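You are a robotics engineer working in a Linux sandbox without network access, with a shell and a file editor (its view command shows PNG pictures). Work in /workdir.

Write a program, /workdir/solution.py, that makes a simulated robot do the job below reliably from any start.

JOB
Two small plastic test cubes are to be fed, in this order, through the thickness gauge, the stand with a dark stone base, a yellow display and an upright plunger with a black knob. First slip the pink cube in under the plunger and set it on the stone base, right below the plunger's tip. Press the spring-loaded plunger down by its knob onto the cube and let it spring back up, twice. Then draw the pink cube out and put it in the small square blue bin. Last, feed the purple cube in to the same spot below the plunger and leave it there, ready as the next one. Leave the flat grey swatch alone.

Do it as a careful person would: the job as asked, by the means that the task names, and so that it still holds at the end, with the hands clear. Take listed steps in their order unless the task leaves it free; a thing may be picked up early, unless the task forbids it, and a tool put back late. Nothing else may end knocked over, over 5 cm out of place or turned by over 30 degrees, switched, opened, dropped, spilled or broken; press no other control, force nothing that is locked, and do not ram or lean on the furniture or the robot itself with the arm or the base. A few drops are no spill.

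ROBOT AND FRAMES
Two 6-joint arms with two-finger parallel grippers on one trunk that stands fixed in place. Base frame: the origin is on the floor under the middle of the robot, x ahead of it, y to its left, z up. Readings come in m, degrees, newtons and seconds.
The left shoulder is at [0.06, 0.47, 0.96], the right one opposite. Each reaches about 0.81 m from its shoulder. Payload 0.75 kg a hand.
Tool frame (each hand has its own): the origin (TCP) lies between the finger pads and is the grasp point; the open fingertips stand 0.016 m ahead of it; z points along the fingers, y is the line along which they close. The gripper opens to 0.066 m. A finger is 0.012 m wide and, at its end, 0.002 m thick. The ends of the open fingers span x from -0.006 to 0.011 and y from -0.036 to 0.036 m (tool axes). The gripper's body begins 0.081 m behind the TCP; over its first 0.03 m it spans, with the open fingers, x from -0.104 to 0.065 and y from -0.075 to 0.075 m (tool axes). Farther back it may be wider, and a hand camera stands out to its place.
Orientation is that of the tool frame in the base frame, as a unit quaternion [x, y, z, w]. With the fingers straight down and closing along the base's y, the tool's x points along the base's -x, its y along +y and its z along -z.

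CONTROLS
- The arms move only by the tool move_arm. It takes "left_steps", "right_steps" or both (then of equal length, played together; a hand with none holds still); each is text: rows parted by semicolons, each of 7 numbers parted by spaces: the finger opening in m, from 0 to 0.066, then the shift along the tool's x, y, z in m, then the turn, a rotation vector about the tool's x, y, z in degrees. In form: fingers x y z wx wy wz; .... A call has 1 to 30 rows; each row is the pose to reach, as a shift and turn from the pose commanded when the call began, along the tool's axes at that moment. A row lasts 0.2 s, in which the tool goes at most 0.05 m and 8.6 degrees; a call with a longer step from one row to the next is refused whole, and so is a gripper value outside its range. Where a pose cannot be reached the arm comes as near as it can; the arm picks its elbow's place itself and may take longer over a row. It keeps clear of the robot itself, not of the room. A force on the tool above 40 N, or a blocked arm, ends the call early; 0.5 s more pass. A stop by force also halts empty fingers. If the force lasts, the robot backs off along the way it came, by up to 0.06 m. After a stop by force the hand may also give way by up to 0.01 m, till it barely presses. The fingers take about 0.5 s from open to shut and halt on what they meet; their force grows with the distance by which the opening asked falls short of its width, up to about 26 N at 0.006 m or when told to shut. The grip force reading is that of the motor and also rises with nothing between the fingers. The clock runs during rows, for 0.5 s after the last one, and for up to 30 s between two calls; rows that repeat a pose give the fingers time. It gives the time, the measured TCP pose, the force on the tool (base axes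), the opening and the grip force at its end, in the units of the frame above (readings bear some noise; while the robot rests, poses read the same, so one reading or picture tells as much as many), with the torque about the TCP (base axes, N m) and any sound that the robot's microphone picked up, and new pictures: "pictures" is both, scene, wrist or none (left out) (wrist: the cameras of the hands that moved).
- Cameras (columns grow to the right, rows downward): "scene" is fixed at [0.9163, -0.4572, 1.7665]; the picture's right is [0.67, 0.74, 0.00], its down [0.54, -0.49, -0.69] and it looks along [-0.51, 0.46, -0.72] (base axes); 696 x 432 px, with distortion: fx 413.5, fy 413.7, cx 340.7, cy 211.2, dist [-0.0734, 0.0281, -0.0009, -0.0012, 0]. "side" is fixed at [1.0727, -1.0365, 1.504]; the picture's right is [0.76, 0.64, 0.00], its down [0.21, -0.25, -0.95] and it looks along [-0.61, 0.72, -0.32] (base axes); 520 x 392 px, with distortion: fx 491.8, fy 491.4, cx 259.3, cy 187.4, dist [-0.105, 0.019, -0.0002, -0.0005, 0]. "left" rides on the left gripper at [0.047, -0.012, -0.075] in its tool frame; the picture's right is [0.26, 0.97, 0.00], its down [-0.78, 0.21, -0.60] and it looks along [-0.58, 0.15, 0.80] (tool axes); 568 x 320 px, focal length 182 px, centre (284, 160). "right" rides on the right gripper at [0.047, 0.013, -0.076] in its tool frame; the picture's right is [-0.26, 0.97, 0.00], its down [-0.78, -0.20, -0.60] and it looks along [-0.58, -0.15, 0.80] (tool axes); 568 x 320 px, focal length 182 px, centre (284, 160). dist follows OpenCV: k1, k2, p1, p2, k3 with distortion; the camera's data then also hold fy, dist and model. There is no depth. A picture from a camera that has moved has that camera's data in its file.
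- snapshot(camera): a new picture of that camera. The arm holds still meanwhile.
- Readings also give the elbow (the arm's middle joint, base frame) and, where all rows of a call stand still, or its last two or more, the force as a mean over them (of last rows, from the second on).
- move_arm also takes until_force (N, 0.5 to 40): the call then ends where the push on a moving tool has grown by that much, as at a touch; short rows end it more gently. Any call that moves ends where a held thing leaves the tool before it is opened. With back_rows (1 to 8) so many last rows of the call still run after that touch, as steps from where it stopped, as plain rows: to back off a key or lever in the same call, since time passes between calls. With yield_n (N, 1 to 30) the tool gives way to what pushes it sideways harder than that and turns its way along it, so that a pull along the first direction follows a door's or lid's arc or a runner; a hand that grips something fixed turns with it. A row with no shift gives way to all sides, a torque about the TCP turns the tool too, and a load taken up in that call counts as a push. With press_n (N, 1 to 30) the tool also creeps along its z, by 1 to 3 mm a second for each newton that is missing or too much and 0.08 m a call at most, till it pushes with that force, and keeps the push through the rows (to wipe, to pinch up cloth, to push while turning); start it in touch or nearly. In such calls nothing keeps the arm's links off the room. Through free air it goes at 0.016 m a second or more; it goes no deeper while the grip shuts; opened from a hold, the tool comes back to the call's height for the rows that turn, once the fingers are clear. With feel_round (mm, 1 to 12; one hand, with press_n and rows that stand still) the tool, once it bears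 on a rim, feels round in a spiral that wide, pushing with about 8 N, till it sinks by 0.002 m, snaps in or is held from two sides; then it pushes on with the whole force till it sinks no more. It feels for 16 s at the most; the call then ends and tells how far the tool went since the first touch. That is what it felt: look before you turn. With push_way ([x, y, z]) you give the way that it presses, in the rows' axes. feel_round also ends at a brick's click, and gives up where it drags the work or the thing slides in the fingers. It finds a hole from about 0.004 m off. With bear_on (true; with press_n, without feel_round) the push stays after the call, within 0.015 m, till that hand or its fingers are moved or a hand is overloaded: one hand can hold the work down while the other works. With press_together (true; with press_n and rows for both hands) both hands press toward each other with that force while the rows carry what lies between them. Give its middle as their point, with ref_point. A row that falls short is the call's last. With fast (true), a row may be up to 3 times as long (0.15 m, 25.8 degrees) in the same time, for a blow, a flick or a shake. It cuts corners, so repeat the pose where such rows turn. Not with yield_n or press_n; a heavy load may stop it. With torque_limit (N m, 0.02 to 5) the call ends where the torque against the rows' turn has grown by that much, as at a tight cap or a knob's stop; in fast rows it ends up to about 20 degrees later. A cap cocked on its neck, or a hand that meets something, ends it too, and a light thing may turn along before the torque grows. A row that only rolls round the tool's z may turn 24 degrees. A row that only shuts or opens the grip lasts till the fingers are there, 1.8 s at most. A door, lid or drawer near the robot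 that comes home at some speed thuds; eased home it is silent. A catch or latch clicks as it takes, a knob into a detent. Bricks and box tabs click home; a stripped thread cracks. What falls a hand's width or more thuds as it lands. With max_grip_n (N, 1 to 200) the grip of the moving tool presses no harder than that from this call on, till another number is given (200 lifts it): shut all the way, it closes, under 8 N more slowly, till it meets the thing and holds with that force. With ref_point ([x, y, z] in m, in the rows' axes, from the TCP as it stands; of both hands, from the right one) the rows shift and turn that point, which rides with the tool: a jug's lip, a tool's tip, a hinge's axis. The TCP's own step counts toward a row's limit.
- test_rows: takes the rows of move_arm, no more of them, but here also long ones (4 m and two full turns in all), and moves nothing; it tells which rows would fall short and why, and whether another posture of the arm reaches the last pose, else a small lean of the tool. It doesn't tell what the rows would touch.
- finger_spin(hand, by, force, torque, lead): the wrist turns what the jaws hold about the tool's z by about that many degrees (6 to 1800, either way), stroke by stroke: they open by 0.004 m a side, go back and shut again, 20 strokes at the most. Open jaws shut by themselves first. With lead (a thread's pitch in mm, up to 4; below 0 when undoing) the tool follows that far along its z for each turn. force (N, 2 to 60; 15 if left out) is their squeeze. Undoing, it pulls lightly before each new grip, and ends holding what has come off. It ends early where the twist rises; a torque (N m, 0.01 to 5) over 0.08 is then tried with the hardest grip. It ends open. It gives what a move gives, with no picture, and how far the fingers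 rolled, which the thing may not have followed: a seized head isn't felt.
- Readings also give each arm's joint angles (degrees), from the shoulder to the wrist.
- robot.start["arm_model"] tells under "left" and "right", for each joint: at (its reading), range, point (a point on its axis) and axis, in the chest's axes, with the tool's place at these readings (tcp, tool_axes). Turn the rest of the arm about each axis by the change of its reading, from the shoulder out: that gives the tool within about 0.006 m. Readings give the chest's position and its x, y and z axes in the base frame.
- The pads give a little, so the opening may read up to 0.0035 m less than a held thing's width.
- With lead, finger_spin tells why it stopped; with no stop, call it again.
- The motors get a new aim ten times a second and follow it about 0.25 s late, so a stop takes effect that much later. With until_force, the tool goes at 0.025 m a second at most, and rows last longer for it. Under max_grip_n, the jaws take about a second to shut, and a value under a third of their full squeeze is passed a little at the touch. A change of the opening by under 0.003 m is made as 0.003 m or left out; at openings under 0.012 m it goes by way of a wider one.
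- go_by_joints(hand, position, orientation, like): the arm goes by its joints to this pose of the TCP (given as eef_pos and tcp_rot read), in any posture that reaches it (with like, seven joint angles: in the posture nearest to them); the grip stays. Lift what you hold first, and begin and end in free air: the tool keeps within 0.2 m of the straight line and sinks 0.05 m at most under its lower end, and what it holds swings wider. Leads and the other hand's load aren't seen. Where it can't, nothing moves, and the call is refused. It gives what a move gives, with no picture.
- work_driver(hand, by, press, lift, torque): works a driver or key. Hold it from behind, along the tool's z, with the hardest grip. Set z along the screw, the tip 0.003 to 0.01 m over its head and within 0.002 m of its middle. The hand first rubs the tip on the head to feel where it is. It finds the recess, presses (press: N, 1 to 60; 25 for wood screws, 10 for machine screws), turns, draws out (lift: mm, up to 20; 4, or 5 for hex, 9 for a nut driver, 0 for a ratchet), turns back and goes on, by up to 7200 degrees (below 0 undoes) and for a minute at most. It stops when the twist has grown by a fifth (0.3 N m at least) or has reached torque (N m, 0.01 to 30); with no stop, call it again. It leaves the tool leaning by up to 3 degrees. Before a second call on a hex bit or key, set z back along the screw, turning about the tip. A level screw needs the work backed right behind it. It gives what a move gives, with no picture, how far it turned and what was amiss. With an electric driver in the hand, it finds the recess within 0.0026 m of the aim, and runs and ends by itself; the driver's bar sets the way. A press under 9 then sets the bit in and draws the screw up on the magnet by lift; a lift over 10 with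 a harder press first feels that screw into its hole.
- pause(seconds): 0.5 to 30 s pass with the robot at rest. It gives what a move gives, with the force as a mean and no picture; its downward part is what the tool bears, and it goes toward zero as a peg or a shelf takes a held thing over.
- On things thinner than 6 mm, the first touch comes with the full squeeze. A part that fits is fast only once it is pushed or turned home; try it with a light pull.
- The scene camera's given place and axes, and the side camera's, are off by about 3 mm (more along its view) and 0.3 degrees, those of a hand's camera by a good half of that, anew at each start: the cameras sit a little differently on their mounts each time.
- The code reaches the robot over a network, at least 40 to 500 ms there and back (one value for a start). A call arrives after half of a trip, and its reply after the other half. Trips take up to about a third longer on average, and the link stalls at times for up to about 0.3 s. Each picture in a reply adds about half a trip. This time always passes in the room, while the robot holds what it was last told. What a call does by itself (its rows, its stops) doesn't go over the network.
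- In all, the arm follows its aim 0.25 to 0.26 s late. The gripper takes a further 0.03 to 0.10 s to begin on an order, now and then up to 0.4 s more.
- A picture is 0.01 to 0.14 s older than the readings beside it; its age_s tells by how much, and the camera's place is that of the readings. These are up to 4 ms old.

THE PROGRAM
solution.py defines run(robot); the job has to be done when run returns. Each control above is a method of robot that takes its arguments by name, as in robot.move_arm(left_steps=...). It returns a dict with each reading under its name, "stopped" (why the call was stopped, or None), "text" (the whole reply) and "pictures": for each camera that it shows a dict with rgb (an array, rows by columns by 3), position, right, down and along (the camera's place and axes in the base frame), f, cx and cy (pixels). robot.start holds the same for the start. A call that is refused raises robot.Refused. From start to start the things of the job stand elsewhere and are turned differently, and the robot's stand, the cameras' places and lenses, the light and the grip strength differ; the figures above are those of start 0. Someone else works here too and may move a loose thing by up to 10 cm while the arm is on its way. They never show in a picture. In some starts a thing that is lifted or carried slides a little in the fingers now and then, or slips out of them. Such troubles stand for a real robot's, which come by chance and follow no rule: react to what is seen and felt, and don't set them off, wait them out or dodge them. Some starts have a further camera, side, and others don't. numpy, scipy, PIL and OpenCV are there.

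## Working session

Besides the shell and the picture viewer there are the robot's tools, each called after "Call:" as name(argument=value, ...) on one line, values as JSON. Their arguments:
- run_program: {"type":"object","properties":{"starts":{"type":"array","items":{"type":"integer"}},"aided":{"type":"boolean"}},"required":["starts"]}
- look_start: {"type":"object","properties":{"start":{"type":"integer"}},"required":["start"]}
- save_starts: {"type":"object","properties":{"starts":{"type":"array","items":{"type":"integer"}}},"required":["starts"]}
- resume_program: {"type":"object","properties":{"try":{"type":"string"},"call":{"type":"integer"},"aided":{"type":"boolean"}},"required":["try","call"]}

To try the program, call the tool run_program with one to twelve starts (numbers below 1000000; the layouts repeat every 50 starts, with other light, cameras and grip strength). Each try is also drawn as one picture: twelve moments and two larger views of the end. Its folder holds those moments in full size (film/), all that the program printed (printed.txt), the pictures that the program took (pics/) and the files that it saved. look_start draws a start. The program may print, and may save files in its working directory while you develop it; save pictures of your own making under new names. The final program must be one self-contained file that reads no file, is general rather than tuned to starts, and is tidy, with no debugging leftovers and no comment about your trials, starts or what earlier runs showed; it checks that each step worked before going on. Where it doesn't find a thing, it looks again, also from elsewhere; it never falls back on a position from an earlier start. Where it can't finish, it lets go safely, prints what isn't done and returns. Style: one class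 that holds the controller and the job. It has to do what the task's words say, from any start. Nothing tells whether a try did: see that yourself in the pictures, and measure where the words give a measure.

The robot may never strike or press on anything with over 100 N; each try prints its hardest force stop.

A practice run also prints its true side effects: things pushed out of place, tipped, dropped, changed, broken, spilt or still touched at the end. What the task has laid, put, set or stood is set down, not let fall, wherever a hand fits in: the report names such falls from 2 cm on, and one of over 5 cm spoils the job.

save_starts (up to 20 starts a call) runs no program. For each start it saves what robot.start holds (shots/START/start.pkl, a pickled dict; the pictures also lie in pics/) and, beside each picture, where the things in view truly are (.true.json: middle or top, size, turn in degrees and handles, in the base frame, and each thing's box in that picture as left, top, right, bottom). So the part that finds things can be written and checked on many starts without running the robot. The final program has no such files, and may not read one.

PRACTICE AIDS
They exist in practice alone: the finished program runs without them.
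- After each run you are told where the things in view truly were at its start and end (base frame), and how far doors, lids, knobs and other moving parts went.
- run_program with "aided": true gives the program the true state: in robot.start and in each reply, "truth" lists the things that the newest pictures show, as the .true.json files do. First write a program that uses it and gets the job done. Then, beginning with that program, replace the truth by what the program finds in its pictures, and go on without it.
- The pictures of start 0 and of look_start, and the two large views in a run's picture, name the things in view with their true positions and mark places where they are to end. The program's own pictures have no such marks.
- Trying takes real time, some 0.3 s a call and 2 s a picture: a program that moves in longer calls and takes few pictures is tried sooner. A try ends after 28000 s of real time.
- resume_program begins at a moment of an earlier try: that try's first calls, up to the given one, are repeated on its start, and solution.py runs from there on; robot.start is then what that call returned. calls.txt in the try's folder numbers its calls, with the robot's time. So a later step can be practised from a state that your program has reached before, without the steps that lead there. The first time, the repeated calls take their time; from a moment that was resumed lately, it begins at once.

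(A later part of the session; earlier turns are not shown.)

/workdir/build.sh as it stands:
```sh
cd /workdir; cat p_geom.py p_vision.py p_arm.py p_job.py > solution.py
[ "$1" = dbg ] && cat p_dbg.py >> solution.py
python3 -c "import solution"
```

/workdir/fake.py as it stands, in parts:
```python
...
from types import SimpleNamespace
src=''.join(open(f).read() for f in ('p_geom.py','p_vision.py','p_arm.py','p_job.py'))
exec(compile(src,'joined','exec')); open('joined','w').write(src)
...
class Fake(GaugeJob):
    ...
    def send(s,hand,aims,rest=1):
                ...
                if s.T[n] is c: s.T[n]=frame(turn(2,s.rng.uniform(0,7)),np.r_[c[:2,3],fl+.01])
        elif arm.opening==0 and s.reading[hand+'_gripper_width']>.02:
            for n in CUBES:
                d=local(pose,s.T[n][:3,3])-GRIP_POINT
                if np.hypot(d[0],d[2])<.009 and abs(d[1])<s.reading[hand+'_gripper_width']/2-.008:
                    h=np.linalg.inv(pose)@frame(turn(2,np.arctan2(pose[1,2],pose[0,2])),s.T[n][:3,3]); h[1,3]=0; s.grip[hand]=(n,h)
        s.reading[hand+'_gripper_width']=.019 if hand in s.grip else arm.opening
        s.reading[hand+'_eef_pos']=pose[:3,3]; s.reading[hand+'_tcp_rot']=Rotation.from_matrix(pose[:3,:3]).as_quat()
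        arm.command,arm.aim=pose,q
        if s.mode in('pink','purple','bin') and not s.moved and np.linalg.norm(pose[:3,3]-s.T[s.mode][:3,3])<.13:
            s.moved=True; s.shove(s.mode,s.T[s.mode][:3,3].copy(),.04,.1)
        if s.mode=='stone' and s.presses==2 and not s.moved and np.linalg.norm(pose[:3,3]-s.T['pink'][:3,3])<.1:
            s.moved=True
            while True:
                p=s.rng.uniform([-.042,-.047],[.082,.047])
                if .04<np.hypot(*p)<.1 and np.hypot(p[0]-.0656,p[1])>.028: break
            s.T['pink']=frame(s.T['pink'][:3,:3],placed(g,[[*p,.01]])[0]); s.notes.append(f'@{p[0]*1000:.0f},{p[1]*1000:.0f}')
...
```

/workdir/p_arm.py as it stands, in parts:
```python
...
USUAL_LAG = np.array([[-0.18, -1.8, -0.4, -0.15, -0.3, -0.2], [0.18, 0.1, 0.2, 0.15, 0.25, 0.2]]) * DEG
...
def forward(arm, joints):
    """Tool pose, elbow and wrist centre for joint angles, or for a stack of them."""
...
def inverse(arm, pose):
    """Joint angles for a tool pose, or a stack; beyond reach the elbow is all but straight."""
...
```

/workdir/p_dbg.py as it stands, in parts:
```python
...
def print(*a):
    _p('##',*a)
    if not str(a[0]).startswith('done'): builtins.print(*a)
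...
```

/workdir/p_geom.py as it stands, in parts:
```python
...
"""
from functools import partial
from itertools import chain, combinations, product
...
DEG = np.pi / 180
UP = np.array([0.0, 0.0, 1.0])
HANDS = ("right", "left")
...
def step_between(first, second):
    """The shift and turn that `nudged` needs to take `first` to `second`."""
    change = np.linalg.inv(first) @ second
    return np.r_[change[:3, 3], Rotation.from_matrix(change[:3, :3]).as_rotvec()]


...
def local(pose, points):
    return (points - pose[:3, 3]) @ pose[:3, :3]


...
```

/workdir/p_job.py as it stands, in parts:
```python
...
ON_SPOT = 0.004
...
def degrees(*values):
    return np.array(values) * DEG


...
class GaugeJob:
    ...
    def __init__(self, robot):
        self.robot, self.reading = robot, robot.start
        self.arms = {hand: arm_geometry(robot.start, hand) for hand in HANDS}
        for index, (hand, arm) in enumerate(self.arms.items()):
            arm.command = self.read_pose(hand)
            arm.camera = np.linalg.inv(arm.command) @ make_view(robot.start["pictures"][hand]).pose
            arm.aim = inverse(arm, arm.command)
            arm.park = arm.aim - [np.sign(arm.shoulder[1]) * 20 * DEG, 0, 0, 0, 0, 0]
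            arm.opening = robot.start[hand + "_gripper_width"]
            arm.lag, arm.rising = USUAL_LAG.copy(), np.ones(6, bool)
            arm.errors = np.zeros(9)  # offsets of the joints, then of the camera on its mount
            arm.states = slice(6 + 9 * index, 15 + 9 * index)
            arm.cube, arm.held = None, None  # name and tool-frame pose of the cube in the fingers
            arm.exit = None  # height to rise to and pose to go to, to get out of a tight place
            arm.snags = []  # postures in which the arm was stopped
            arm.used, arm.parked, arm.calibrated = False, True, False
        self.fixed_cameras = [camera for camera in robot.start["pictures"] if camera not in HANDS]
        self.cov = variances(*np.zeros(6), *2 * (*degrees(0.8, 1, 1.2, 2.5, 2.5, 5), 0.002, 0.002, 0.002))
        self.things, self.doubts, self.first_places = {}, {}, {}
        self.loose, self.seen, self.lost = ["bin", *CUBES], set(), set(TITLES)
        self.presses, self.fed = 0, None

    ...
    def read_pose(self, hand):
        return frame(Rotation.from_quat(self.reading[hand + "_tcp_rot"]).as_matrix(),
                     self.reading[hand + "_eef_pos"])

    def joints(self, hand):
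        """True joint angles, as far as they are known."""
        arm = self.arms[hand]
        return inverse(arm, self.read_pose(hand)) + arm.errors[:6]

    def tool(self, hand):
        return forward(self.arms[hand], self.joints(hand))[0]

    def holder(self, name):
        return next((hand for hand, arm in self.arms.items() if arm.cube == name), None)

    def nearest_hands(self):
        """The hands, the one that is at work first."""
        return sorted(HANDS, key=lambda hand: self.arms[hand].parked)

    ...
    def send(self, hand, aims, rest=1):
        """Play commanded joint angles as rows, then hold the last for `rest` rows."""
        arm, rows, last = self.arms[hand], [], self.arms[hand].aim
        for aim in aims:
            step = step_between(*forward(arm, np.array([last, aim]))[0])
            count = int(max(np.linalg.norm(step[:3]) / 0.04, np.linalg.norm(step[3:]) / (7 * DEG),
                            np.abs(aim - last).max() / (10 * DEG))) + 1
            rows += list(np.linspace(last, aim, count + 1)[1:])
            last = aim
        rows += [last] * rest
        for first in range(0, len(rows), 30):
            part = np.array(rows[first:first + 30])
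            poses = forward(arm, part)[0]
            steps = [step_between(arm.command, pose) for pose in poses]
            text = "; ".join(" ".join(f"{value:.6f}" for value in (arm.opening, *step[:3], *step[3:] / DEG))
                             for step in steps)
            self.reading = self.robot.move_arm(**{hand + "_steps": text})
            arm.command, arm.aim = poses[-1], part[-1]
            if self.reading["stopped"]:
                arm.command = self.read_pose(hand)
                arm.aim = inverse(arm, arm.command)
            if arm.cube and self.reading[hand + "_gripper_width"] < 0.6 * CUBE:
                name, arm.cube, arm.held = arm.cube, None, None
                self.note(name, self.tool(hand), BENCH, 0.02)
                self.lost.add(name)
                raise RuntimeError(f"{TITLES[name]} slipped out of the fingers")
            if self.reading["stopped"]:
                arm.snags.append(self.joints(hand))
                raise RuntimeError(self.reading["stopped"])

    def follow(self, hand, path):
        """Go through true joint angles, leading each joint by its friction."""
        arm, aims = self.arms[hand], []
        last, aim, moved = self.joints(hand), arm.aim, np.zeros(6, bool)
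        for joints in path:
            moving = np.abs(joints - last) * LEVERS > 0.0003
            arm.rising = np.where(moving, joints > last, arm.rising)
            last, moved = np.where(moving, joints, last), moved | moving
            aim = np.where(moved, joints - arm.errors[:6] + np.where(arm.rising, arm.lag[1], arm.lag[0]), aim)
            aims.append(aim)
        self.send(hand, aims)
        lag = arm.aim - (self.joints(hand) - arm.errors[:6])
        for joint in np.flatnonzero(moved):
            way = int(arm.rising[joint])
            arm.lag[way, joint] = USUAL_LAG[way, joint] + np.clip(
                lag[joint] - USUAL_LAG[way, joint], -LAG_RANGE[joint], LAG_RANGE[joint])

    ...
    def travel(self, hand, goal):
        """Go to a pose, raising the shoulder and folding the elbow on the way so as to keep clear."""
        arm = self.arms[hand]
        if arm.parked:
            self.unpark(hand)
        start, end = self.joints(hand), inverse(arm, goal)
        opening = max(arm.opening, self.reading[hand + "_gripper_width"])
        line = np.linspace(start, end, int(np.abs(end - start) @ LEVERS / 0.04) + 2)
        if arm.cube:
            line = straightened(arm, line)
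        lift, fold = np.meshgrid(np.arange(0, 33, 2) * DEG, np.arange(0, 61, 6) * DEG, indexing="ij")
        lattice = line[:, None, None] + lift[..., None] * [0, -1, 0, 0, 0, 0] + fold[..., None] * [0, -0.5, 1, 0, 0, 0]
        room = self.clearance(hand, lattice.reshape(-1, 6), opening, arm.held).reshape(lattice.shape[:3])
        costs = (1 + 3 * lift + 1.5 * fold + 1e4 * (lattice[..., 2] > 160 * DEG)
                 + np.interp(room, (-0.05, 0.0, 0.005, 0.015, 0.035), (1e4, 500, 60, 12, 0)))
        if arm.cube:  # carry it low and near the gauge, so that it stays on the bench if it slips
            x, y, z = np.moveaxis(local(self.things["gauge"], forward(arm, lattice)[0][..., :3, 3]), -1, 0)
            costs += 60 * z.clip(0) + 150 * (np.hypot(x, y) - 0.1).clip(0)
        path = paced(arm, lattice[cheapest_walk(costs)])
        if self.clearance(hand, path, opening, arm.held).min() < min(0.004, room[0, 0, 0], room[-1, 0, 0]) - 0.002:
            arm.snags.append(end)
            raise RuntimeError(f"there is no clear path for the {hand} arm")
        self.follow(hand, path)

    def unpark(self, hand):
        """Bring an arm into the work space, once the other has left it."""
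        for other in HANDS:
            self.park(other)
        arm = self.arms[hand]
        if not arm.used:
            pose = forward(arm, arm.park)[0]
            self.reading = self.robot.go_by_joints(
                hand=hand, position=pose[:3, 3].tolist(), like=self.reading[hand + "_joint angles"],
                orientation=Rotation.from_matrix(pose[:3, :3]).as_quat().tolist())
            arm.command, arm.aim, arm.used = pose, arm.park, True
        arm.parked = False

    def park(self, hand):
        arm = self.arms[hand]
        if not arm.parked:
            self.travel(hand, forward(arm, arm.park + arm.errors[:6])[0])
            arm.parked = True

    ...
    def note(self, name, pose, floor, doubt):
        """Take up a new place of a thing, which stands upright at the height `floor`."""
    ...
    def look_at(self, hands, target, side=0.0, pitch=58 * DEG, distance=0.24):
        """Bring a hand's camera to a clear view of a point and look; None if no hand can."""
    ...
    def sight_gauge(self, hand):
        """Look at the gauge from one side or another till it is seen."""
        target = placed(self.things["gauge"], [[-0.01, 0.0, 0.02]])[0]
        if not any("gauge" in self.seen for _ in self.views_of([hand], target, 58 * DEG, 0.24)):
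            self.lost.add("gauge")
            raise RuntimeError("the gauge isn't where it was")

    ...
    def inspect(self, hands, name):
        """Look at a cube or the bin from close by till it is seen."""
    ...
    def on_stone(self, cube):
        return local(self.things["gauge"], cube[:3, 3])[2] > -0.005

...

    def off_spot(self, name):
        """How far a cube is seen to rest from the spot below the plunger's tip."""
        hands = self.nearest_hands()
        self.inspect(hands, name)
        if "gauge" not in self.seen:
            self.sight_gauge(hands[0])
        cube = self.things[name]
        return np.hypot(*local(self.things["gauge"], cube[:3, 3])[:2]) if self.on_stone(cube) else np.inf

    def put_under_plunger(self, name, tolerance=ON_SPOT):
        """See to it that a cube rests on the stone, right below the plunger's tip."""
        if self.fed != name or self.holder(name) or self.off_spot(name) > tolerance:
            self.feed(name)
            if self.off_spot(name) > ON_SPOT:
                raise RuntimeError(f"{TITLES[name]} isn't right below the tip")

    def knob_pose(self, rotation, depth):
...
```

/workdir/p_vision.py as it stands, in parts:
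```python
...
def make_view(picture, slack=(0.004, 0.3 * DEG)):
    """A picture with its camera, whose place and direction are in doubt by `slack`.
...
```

Call:
resume_program(try="016_start102", call=34)

```text
start 102: the program ran to its end; ended at 60 s after 11 calls; force stops 0; side effects: none; picture: runs/022_start102/film.png
truly, at the start (base frame, m): calibration cube middle [0.349, 0.023, 0.87], turned 25.0 degrees; thickness gauge anvil top [0.469, 0.059, 0.891], turned -45.0 degrees; thickness gauge plunger middle [0.466, 0.056, 1.077], slid to -0.0 (shut 0.0, open 0.055); printed tray middle [0.57, -0.065, 0.882], turned 90.0 degrees; calibration cube middle [0.381, -0.079, 0.87], turned -150.0 degrees; cable clip middle [0.423, 0.541, 1.346], turned 8.0 degrees; filament dryer lid middle [0.48, 0.438, 1.008], turned to -0.0 degrees (shut 0.0, open 100.0); cable clip middle [0.425, 0.585, 1.346], turned 9.0 degrees; cable clip middle [0.471, 0.542, 1.346], turned -18.0 degrees; hardware cabinet clips drawer middle [0.45, 0.588, 1.353], slid to 0.0 (shut 0.0, open 0.129); calibration cube middle [0.531, 0.535, 1.349], turned 3.0 degrees; filament dryer middle [0.48, 0.44, 0.907], turned 0.0 degrees; hardware cabinet belts drawer middle [0.45, 0.588, 1.425], slid to 0.0 (shut 0.0, open 0.129); dryer heat dial middle [0.398, 0.296, 0.9], turned to 0.0 degrees (shut 0.0, open 120.0); calibration cube middle [0.563, 0.537, 1.349], turned -6.0 degrees; filament dryer start button middle [0.468, 0.304, 0.905], slid to -0.0 (shut 0.0, open 0.005)
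truly, at the end (base frame, m): calibration cube middle [0.469, 0.061, 0.901], turned 36.0 degrees; thickness gauge anvil top [0.469, 0.059, 0.891], turned -45.0 degrees; thickness gauge plunger middle [0.466, 0.056, 1.077], slid to -0.0 (shut 0.0, open 0.055); printed tray middle [0.57, -0.065, 0.882], turned 90.0 degrees; calibration cube middle [0.381, -0.079, 0.87], turned -150.0 degrees; thickness gauge middle [0.482, 0.072, 0.972], turned -45.0 degrees; thickness gauge zero button middle [0.439, 0.029, 1.012], slid to -0.0 (shut 0.0, open 0.005); shop rag middle [0.441, 0.205, 0.863], its own corners [[0.506, 0.14, 0.861], [0.507, 0.147, 0.862], [0.503, 0.146, 0.862], [0.496, 0.142, 0.863]], 26% lying open; colour swatch middle [0.34, 0.15, 0.862], turned 90.0 degrees; cable clip middle [0.423, 0.541, 1.346], turned 8.0 degrees; filament dryer lid middle [0.48, 0.438, 1.008], turned to -0.0 degrees (shut 0.0, open 100.0); filament dryer start button middle [0.468, 0.304, 0.905], slid to -0.0 (shut 0.0, open 0.005); dryer heat dial middle [0.398, 0.296, 0.9], turned to 0.0 degrees (shut 0.0, open 120.0); cable clip middle [0.425, 0.585, 1.346], turned 9.0 degrees; cable clip middle [0.471, 0.542, 1.346], turned -18.0 degrees; hardware cabinet clips drawer middle [0.45, 0.588, 1.353], slid to 0.0 (shut 0.0, open 0.129)
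truly, parts that move: thickness gauge plunger slides from 0 (shut) to 55 (open) mm: -0 at the start, -0 to -0 on the way, -0 at the end; filament dryer lid turns from 0 (shut) to 100 (open) degrees: -0 at the start, -0 to -0 on the way, -0 at the end; hardware cabinet clips drawer slides from 0 (shut) to 129 (open) mm: 0 at the start, 0 to 0 on the way, 0 at the end; hardware cabinet belts drawer slides from 0 (shut) to 129 (open) mm: 0 at the start, 0 to 0 on the way, 0 at the end; dryer heat dial turns from 0 (shut) to 120 (open) degrees: 0 at the start, 0 to 0 on the way, 0 at the end; filament dryer start button slides from 0 (shut) to 5 (open) mm: -0 at the start, -0 to -0 on the way, -0 at the end; thickness gauge zero button slides from 0 (shut) to 5 (open) mm: -0 at the start, -0 to -0 on the way, -0 at the end
start 54.8 [0.4497, 0.066, 0.9124] [60.1, 39.7, 0.0, 83.7, -113.9, 22.9, 124.6] [-0.3, 2.4, 11.3] None
    ['right hand would fall short: row 1 (row 1: joint 2 at its end (1 is at the shoulder); short by 0.379 m and 0.0 degrees; no clear p', 'right hand would fall short: row 1 (row 1: the arm is stretched; short by 0.483 m and 0.0 degrees; no clear posture reaches the la']
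still 56.3 [0.4498, 0.0658, 0.9124] [60.1, 39.7, 0.0, 83.7, -113.9, 23.0, 124.6] [-1.1, 1.8, 11.9] None
    ['right hand would fall short: row 1 (row 1: joint 2 at its end (1 is at the shoulder); short by 0.379 m and 0.0 degrees; no clear p', 'right hand would fall short: row 1 (row 1: the arm is stretched; short by 0.483 m and 0.0 degrees; no clear posture reaches the la']
open 58.4 [0.4498, 0.0659, 0.9125] [60.1, 39.7, 0.0, 83.7, -113.9, 23.0, 124.6] [0.0, 0.5, -0.3] None
    ['right hand would fall short: row 1 (row 1: joint 2 at its end (1 is at the shoulder); short by 0.377 m and 0.0 degrees; no clear p', 'right hand would fall short: row 1 (row 1: the arm is stretched; short by 0.458 m and 0.0 degrees; no clear posture reaches the la']
still 59.9 [0.4498, 0.0658, 0.9124] [60.1, 39.7, 0.0, 83.7, -113.9, 23.0, 124.6] [0.0, 0.9, 0.3] None
    ['right hand would fall short: row 1 (row 1: joint 2 at its end (1 is at the shoulder); short by 0.377 m and 0.0 degrees; no clear p', 'right hand would fall short: row 1 (row 1: the arm is stretched; short by 0.458 m and 0.0 degrees; no clear posture reaches the la']
```

```bash
cd /workdir && grep -A44 '## done: put the pink' runs/016_start107/dbg.txt | cut -c1-175 | grep -v 'look s' | sed 's/err \[.*//; s/bin \[[^]]*\]\/-\?[0-9]* //' | tail -32; cat > solution.py <<'EOF'
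def run(robot):
    def show(t,r):
        print(t,r['time'],r['right_eef_pos'],r['right_joint angles'],r['right_wrist_force'],r['stopped']); return r
    r=show('start',robot.start); p,o=r['right_eef_pos'],r['right_tcp_rot']
    for dz in (0,0,0.02,0.02,-0.01):
        try: r=show(dz,robot.go_by_joints(hand='right',position=[p[0],p[1],p[2]+dz],orientation=o,like=r['right_joint angles']))
        except robot.Refused as e: print('refused',e)
    r=show('still',robot.move_arm(right_steps='0.066 0 0 0 0 0 0'))
EOF
```

```text
## done: put the pink cube in the bin
[222] travel right [363, 41, 934] az 51 pitch 50 q [62, 27, 85, -13, 29, 20]
[226] look right (0.1s) gauge [517.9, 134.2, 891.4]/0 purple [397.9, 84.3, 870.4]/51 
   glide [384.0, 66.9, 900.9] miss [-1.1, -2.5, -1.9] F [-10.7, -17.9, 0.7] w 0.042
   glide [384.0, 66.9, 900.9] miss [-0.7, -0.4, -0.5] F [-10.7, -18.3, -0.2] w 0.042
[230] look right (0.1s) gauge [517.9, 134.2, 891.4]/0 purple [398.1, 84.2, 870.3]/51 
   glide [396.7, 82.4, 880.8] miss [1.4, -0.1, -0.3] F [-13.0, -20.0, 1.6] w 0.042
   glide [398.4, 82.5, 910.7] miss [0.6, -1.0, -6.0] F [-0.6, -1.9, -9.2] w 0.0188
[237] look right (0.2s) gauge [517.9, 134.1, 891.4]/0 held [6.3, -1.1, 8.2] p-51 
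[237] travel right [428, 72, 934] az 35 pitch 18 q [64, 38, 86, -114, 30, 127]
[242] look right (0.2s) gauge [518.0, 134.4, 891.4]/0 held [6.0, -1.1, 8.8] p-51 
   glide [476.5, 106.4, 926.8] miss [-0.4, -1.4, -0.5] F [-11.6, -17.4, 5.6] w 0.0188
[245] look right (0.2s) gauge [517.8, 133.9, 891.4]/0 held [5.5, -1.7, 8.8] p-51 
   glide [508.4, 129.4, 921.2] miss [-0.8, 0.8, -2.1] F [-11.3, -19.1, 7.3] w 0.0188
   glide [508.4, 129.4, 921.2] miss [-0.4, 0.7, -1.2] F [10.0, 17.5, -9.3] w 0.0188
[249] look right (0.2s) held [6.2, -1.1, 9.0] p-51 
   glide [508.8, 128.9, 919.0] miss [-0.6, -0.2, -0.6] F [11.7, 20.9, -10.5] w 0.0188
   glide [508.8, 128.9, 915.0] miss [0.6, -0.5, 1.9] F [-7.6, -12.2, 6.6] w 0.0188
   push at [509.6, 128.9, 914.0] miss [0.8, 0.0, 0.1] F [-11.3, -20.5, 7.9]
   push at [510.6, 130.0, 916.3] miss [1.8, 1.1, 5.3] F [1.2, 1.6, 3.8]
   push at [509.6, 129.4, 913.7] miss [0.8, 0.5, 0.4] F [6.5, 7.4, 2.4]
   push at [509.5, 129.3, 913.7] miss [0.7, 0.4, 3.0] F [7.4, 13.5, 1.7]
   glide [427.5, 71.8, 933.8] miss [0.3, 1.3, 0.5] F [10.3, 19.1, -7.4] w 0.042
[263] travel right [443, 26, 995] az 50 pitch 50 q [53, 30, 68, -3, 42, 4]
[268] look right (0.1s) gauge [517.8, 133.8, 891.4]/0 purple [520.0, 135.7, 902.1]/37 
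## off_spot purple 3.2 [2.6, 1.9, 10.6]
[268] travel right [288, -391, 1162] az -78 pitch 88 q [20, -19, 90, -2, 109, -2]
## done: set the purple cube under the plunger
```

Call:
resume_program(try="016_start102", call=37)

```text
start 102: the program ran to its end; ended at 72 s after 6 calls; force stops 0; side effects: none; picture: runs/023_start102/film.png
truly, at the start (base frame, m): calibration cube middle [0.349, 0.023, 0.87], turned 25.0 degrees; thickness gauge anvil top [0.469, 0.059, 0.891], turned -45.0 degrees; thickness gauge plunger middle [0.466, 0.056, 1.077], slid to -0.0 (shut 0.0, open 0.055); printed tray middle [0.57, -0.065, 0.882], turned 90.0 degrees; calibration cube middle [0.381, -0.079, 0.87], turned -150.0 degrees; cable clip middle [0.423, 0.541, 1.346], turned 8.0 degrees; filament dryer lid middle [0.48, 0.438, 1.008], turned to -0.0 degrees (shut 0.0, open 100.0); cable clip middle [0.425, 0.585, 1.346], turned 9.0 degrees; cable clip middle [0.471, 0.542, 1.346], turned -18.0 degrees; hardware cabinet clips drawer middle [0.45, 0.588, 1.353], slid to 0.0 (shut 0.0, open 0.129); calibration cube middle [0.531, 0.535, 1.349], turned 3.0 degrees; filament dryer middle [0.48, 0.44, 0.907], turned 0.0 degrees; hardware cabinet belts drawer middle [0.45, 0.588, 1.425], slid to 0.0 (shut 0.0, open 0.129); dryer heat dial middle [0.398, 0.296, 0.9], turned to 0.0 degrees (shut 0.0, open 120.0); calibration cube middle [0.563, 0.537, 1.349], turned -6.0 degrees; filament dryer start button middle [0.468, 0.304, 0.905], slid to -0.0 (shut 0.0, open 0.005)
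truly, at the end (base frame, m): calibration cube middle [0.468, 0.06, 0.901], turned 36.0 degrees; thickness gauge anvil top [0.469, 0.059, 0.891], turned -45.0 degrees; thickness gauge plunger middle [0.466, 0.056, 1.077], slid to -0.0 (shut 0.0, open 0.055); printed tray middle [0.57, -0.065, 0.882], turned 90.0 degrees; calibration cube middle [0.381, -0.079, 0.87], turned -150.0 degrees; thickness gauge zero button middle [0.439, 0.029, 1.012], slid to -0.0 (shut 0.0, open 0.005); thickness gauge middle [0.482, 0.072, 0.972], turned -45.0 degrees; cable clip middle [0.423, 0.541, 1.346], turned 8.0 degrees; filament dryer lid middle [0.48, 0.438, 1.008], turned to -0.0 degrees (shut 0.0, open 100.0); colour swatch middle [0.34, 0.15, 0.862], turned 90.0 degrees; cable clip middle [0.425, 0.585, 1.346], turned 9.0 degrees; cable clip middle [0.471, 0.542, 1.346], turned -18.0 degrees; hardware cabinet clips drawer middle [0.45, 0.588, 1.353], slid to 0.0 (shut 0.0, open 0.129); shop rag middle [0.441, 0.205, 0.863], its own corners [[0.506, 0.14, 0.861], [0.507, 0.147, 0.862], [0.503, 0.146, 0.862], [0.496, 0.142, 0.863]], 26% lying open; calibration cube middle [0.531, 0.535, 1.349], turned 3.0 degrees; filament dryer middle [0.48, 0.44, 0.907], turned 0.0 degrees
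truly, parts that move: thickness gauge plunger slides from 0 (shut) to 55 (open) mm: -0 at the start, -0 to -0 on the way, -0 at the end; filament dryer lid turns from 0 (shut) to 100 (open) degrees: -0 at the start, -0 to -0 on the way, -0 at the end; hardware cabinet clips drawer slides from 0 (shut) to 129 (open) mm: 0 at the start, 0 to 0 on the way, 0 at the end; hardware cabinet belts drawer slides from 0 (shut) to 129 (open) mm: 0 at the start, 0 to 0 on the way, 0 at the end; dryer heat dial turns from 0 (shut) to 120 (open) degrees: 0 at the start, 0 to 0 on the way, 0 at the end; filament dryer start button slides from 0 (shut) to 5 (open) mm: -0 at the start, -0 to -0 on the way, -0 at the end; thickness gauge zero button slides from 0 (shut) to 5 (open) mm: -0 at the start, -0 to -0 on the way, -0 at the end
start 65.4 [0.3882, -0.051, 0.9899] [52.9, 11.0, 0.0, 100.0, -6.0, 26.0, 5.2] [1.4, 2.7, -6.9] None
0 66.4 [0.3885, -0.0508, 0.9888] [52.9, 11.1, 0.0, 100.0, -6.0, 25.9, 5.3] [0.5, 0.7, 6.4] None
0 67.4 [0.3883, -0.051, 0.9877] [52.9, 11.2, 0.0, 100.1, -6.0, 25.9, 5.3] [0.6, 0.8, 4.8] None
0.02 68.4 [0.3867, -0.053, 0.9895] [52.9, 11.2, 0.0, 98.8, -5.5, 29.1, 4.6] [-3.9, -4.5, -6.7] None
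0.02 69.4 [0.3871, -0.053, 0.9902] [52.9, 11.2, 0.0, 98.7, -5.5, 29.2, 4.6] [-3.5, -3.6, -5.5] None
-0.01 70.5 [0.3882, -0.0513, 0.979] [52.9, 11.8, 0.0, 101.0, -6.3, 24.5, 5.5] [1.9, 1.6, 6.2] None
still 71.5 [0.3879, -0.0514, 0.9785] [52.9, 11.8, 0.0, 101.1, -6.3, 24.4, 5.6] [1.8, 0.8, 6.9] None
```

```bash
cd /workdir && python3 - <<'EOF'
s=open('p_job.py').read()
def rep(a,b):
    global s
    assert s.count(a)==1,(s.count(a),a); s=s.replace(a,b)
rep("arm.used, arm.parked, arm.calibrated = False, True, False","arm.parked, arm.calibrated = True, False")
rep('''    def holder(self, name):''','''    def slack_aim(self, hand):
        """The command under which the arm stays where it is without pushing."""
        return inverse(self.arms[hand], self.read_pose(hand)) + USUAL_LAG.mean(axis=0)

    def holder(self, name):''')
rep('''            arm.command, arm.aim = poses[-1], part[-1]
            if self.reading["stopped"]:
                arm.command = self.read_pose(hand)
                arm.aim = inverse(arm, arm.command)
''','''            arm.aim = self.slack_aim(hand) if self.reading["stopped"] else part[-1]
''')
rep('''            poses = forward(arm, part)[0]
            steps = [step_between(arm.command, pose) for pose in poses]
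''','''            steps = [step_between(forward(arm, arm.aim)[0], pose) for pose in forward(arm, part)[0]]
''')
rep('''            arm.command = self.read_pose(hand)
            arm.camera = np.linalg.inv(arm.command) @ make_view(robot.start["pictures"][hand]).pose
            arm.aim = inverse(arm, arm.command)
''','''            arm.camera = np.linalg.inv(self.read_pose(hand)) @ make_view(robot.start["pictures"][hand]).pose
            arm.aim = inverse(arm, self.read_pose(hand))  # the joint angles last commanded
''')
rep('''    def follow(self, hand, path):''','''    def anchor(self, hand, aim):
        """Command joint angles outright: rows only add to the last command, which the robot may reset."""
        pose = forward(self.arms[hand], aim)[0]
        with suppress(self.robot.Refused):
            self.reading = self.robot.go_by_joints(
                hand=hand, position=pose[:3, 3].tolist(), like=self.reading[hand + "_joint angles"],
                orientation=Rotation.from_matrix(pose[:3, :3]).as_quat().tolist())
            self.arms[hand].aim = aim

    def follow(self, hand, path):''')
rep('''        if arm.parked:
            self.unpark(hand)
        start, end''','''        if arm.parked:
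            for other in HANDS:
                self.park(other)
        self.anchor(hand, arm.park if arm.parked else self.slack_aim(hand))
        arm.parked = False
        start, end''')
a=s.index("    def unpark(self, hand):"); b=s.index("    def park(self, hand):"); s=s[:a]+s[b:]
rep('''        arm = self.arms[hand]
        name, cube = arm.cube, self.tool(hand) @ arm.held
        arm.cube, arm.held = None, None
        self.note(name, cube, floor, 0.004)
''','''        """Ease off, open the fingers and draw back."""
        arm = self.arms[hand]
        self.send(hand, [self.slack_aim(hand)])
        name, cube = arm.cube, self.tool(hand) @ arm.held
        arm.cube, arm.held = None, None
        self.note(name, cube, floor, 0.006)
''')
a=s.index("    def off_spot(self, name):"); b=s.index("    def put_under_plunger(")
s=s[:a]+'''    def off_spot(self, name):
        """How far a cube is seen to rest from the spot below the plunger's tip; in doubt, from several sides."""
        def distance():
            cube = self.things[name]
            return np.hypot(*local(self.things["gauge"], cube[:3, 3])[:2]) if self.on_stone(cube) else np.inf

        hands = self.nearest_hands()
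        self.inspect(hands, name)
        if "gauge" not in self.seen:
            self.sight_gauge(hands[0])
        for side in degrees(-35, 35):
            if 0.5 * ON_SPOT < distance() < 2 * ON_SPOT:
                self.look_at(hands, self.things[name][:3, 3] + 0.01 * UP, side, 50 * DEG, 0.19)
        return distance()

'''+s[b:]
open('p_job.py','w').write(s)
g=open('p_geom.py').read().replace("from functools import partial","from contextlib import suppress\nfrom functools import partial"); open('p_geom.py','w').write(g)
f=open('fake.py').read().replace("arm.command,arm.aim=pose,q","arm.aim=q"); open('fake.py','w').write(f)
EOF
grep -n 'command\b' p_job.py | head; grep -n "\.used\|unpark" p_*.py fake.py; cat w/ffall.txt; sh build.sh dbg && OMP_NUM_THREADS=1 python3 fake.py none "[0,1,2,4]"
```

```text
97:        """The command under which the arm stays where it is without pushing."""
136:        """Command joint angles outright: rows only add to the last command, which the robot may reset."""
183:        """Move the command on by as much as the joints are short of a pose."""
slip: ok 50 of 50
bin: ok 50 of 50
pink: ok 50 of 50
0 ok  162s L35 cpu8 room7 el63 top1.18 x0.37 Ri Ri Ru | 
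1 ok  162s L35 cpu8 room5 el49 top1.18 x0.36 Ri Ri fall38 Ru | 
2 ok  162s L35 cpu8 room7 el55 top1.18 x0.35 Ri Ri Ru | 
4 ok  176s L35 cpu13 room8 el51 top1.21 x0.36 Li Li fall32 Lu | 
```

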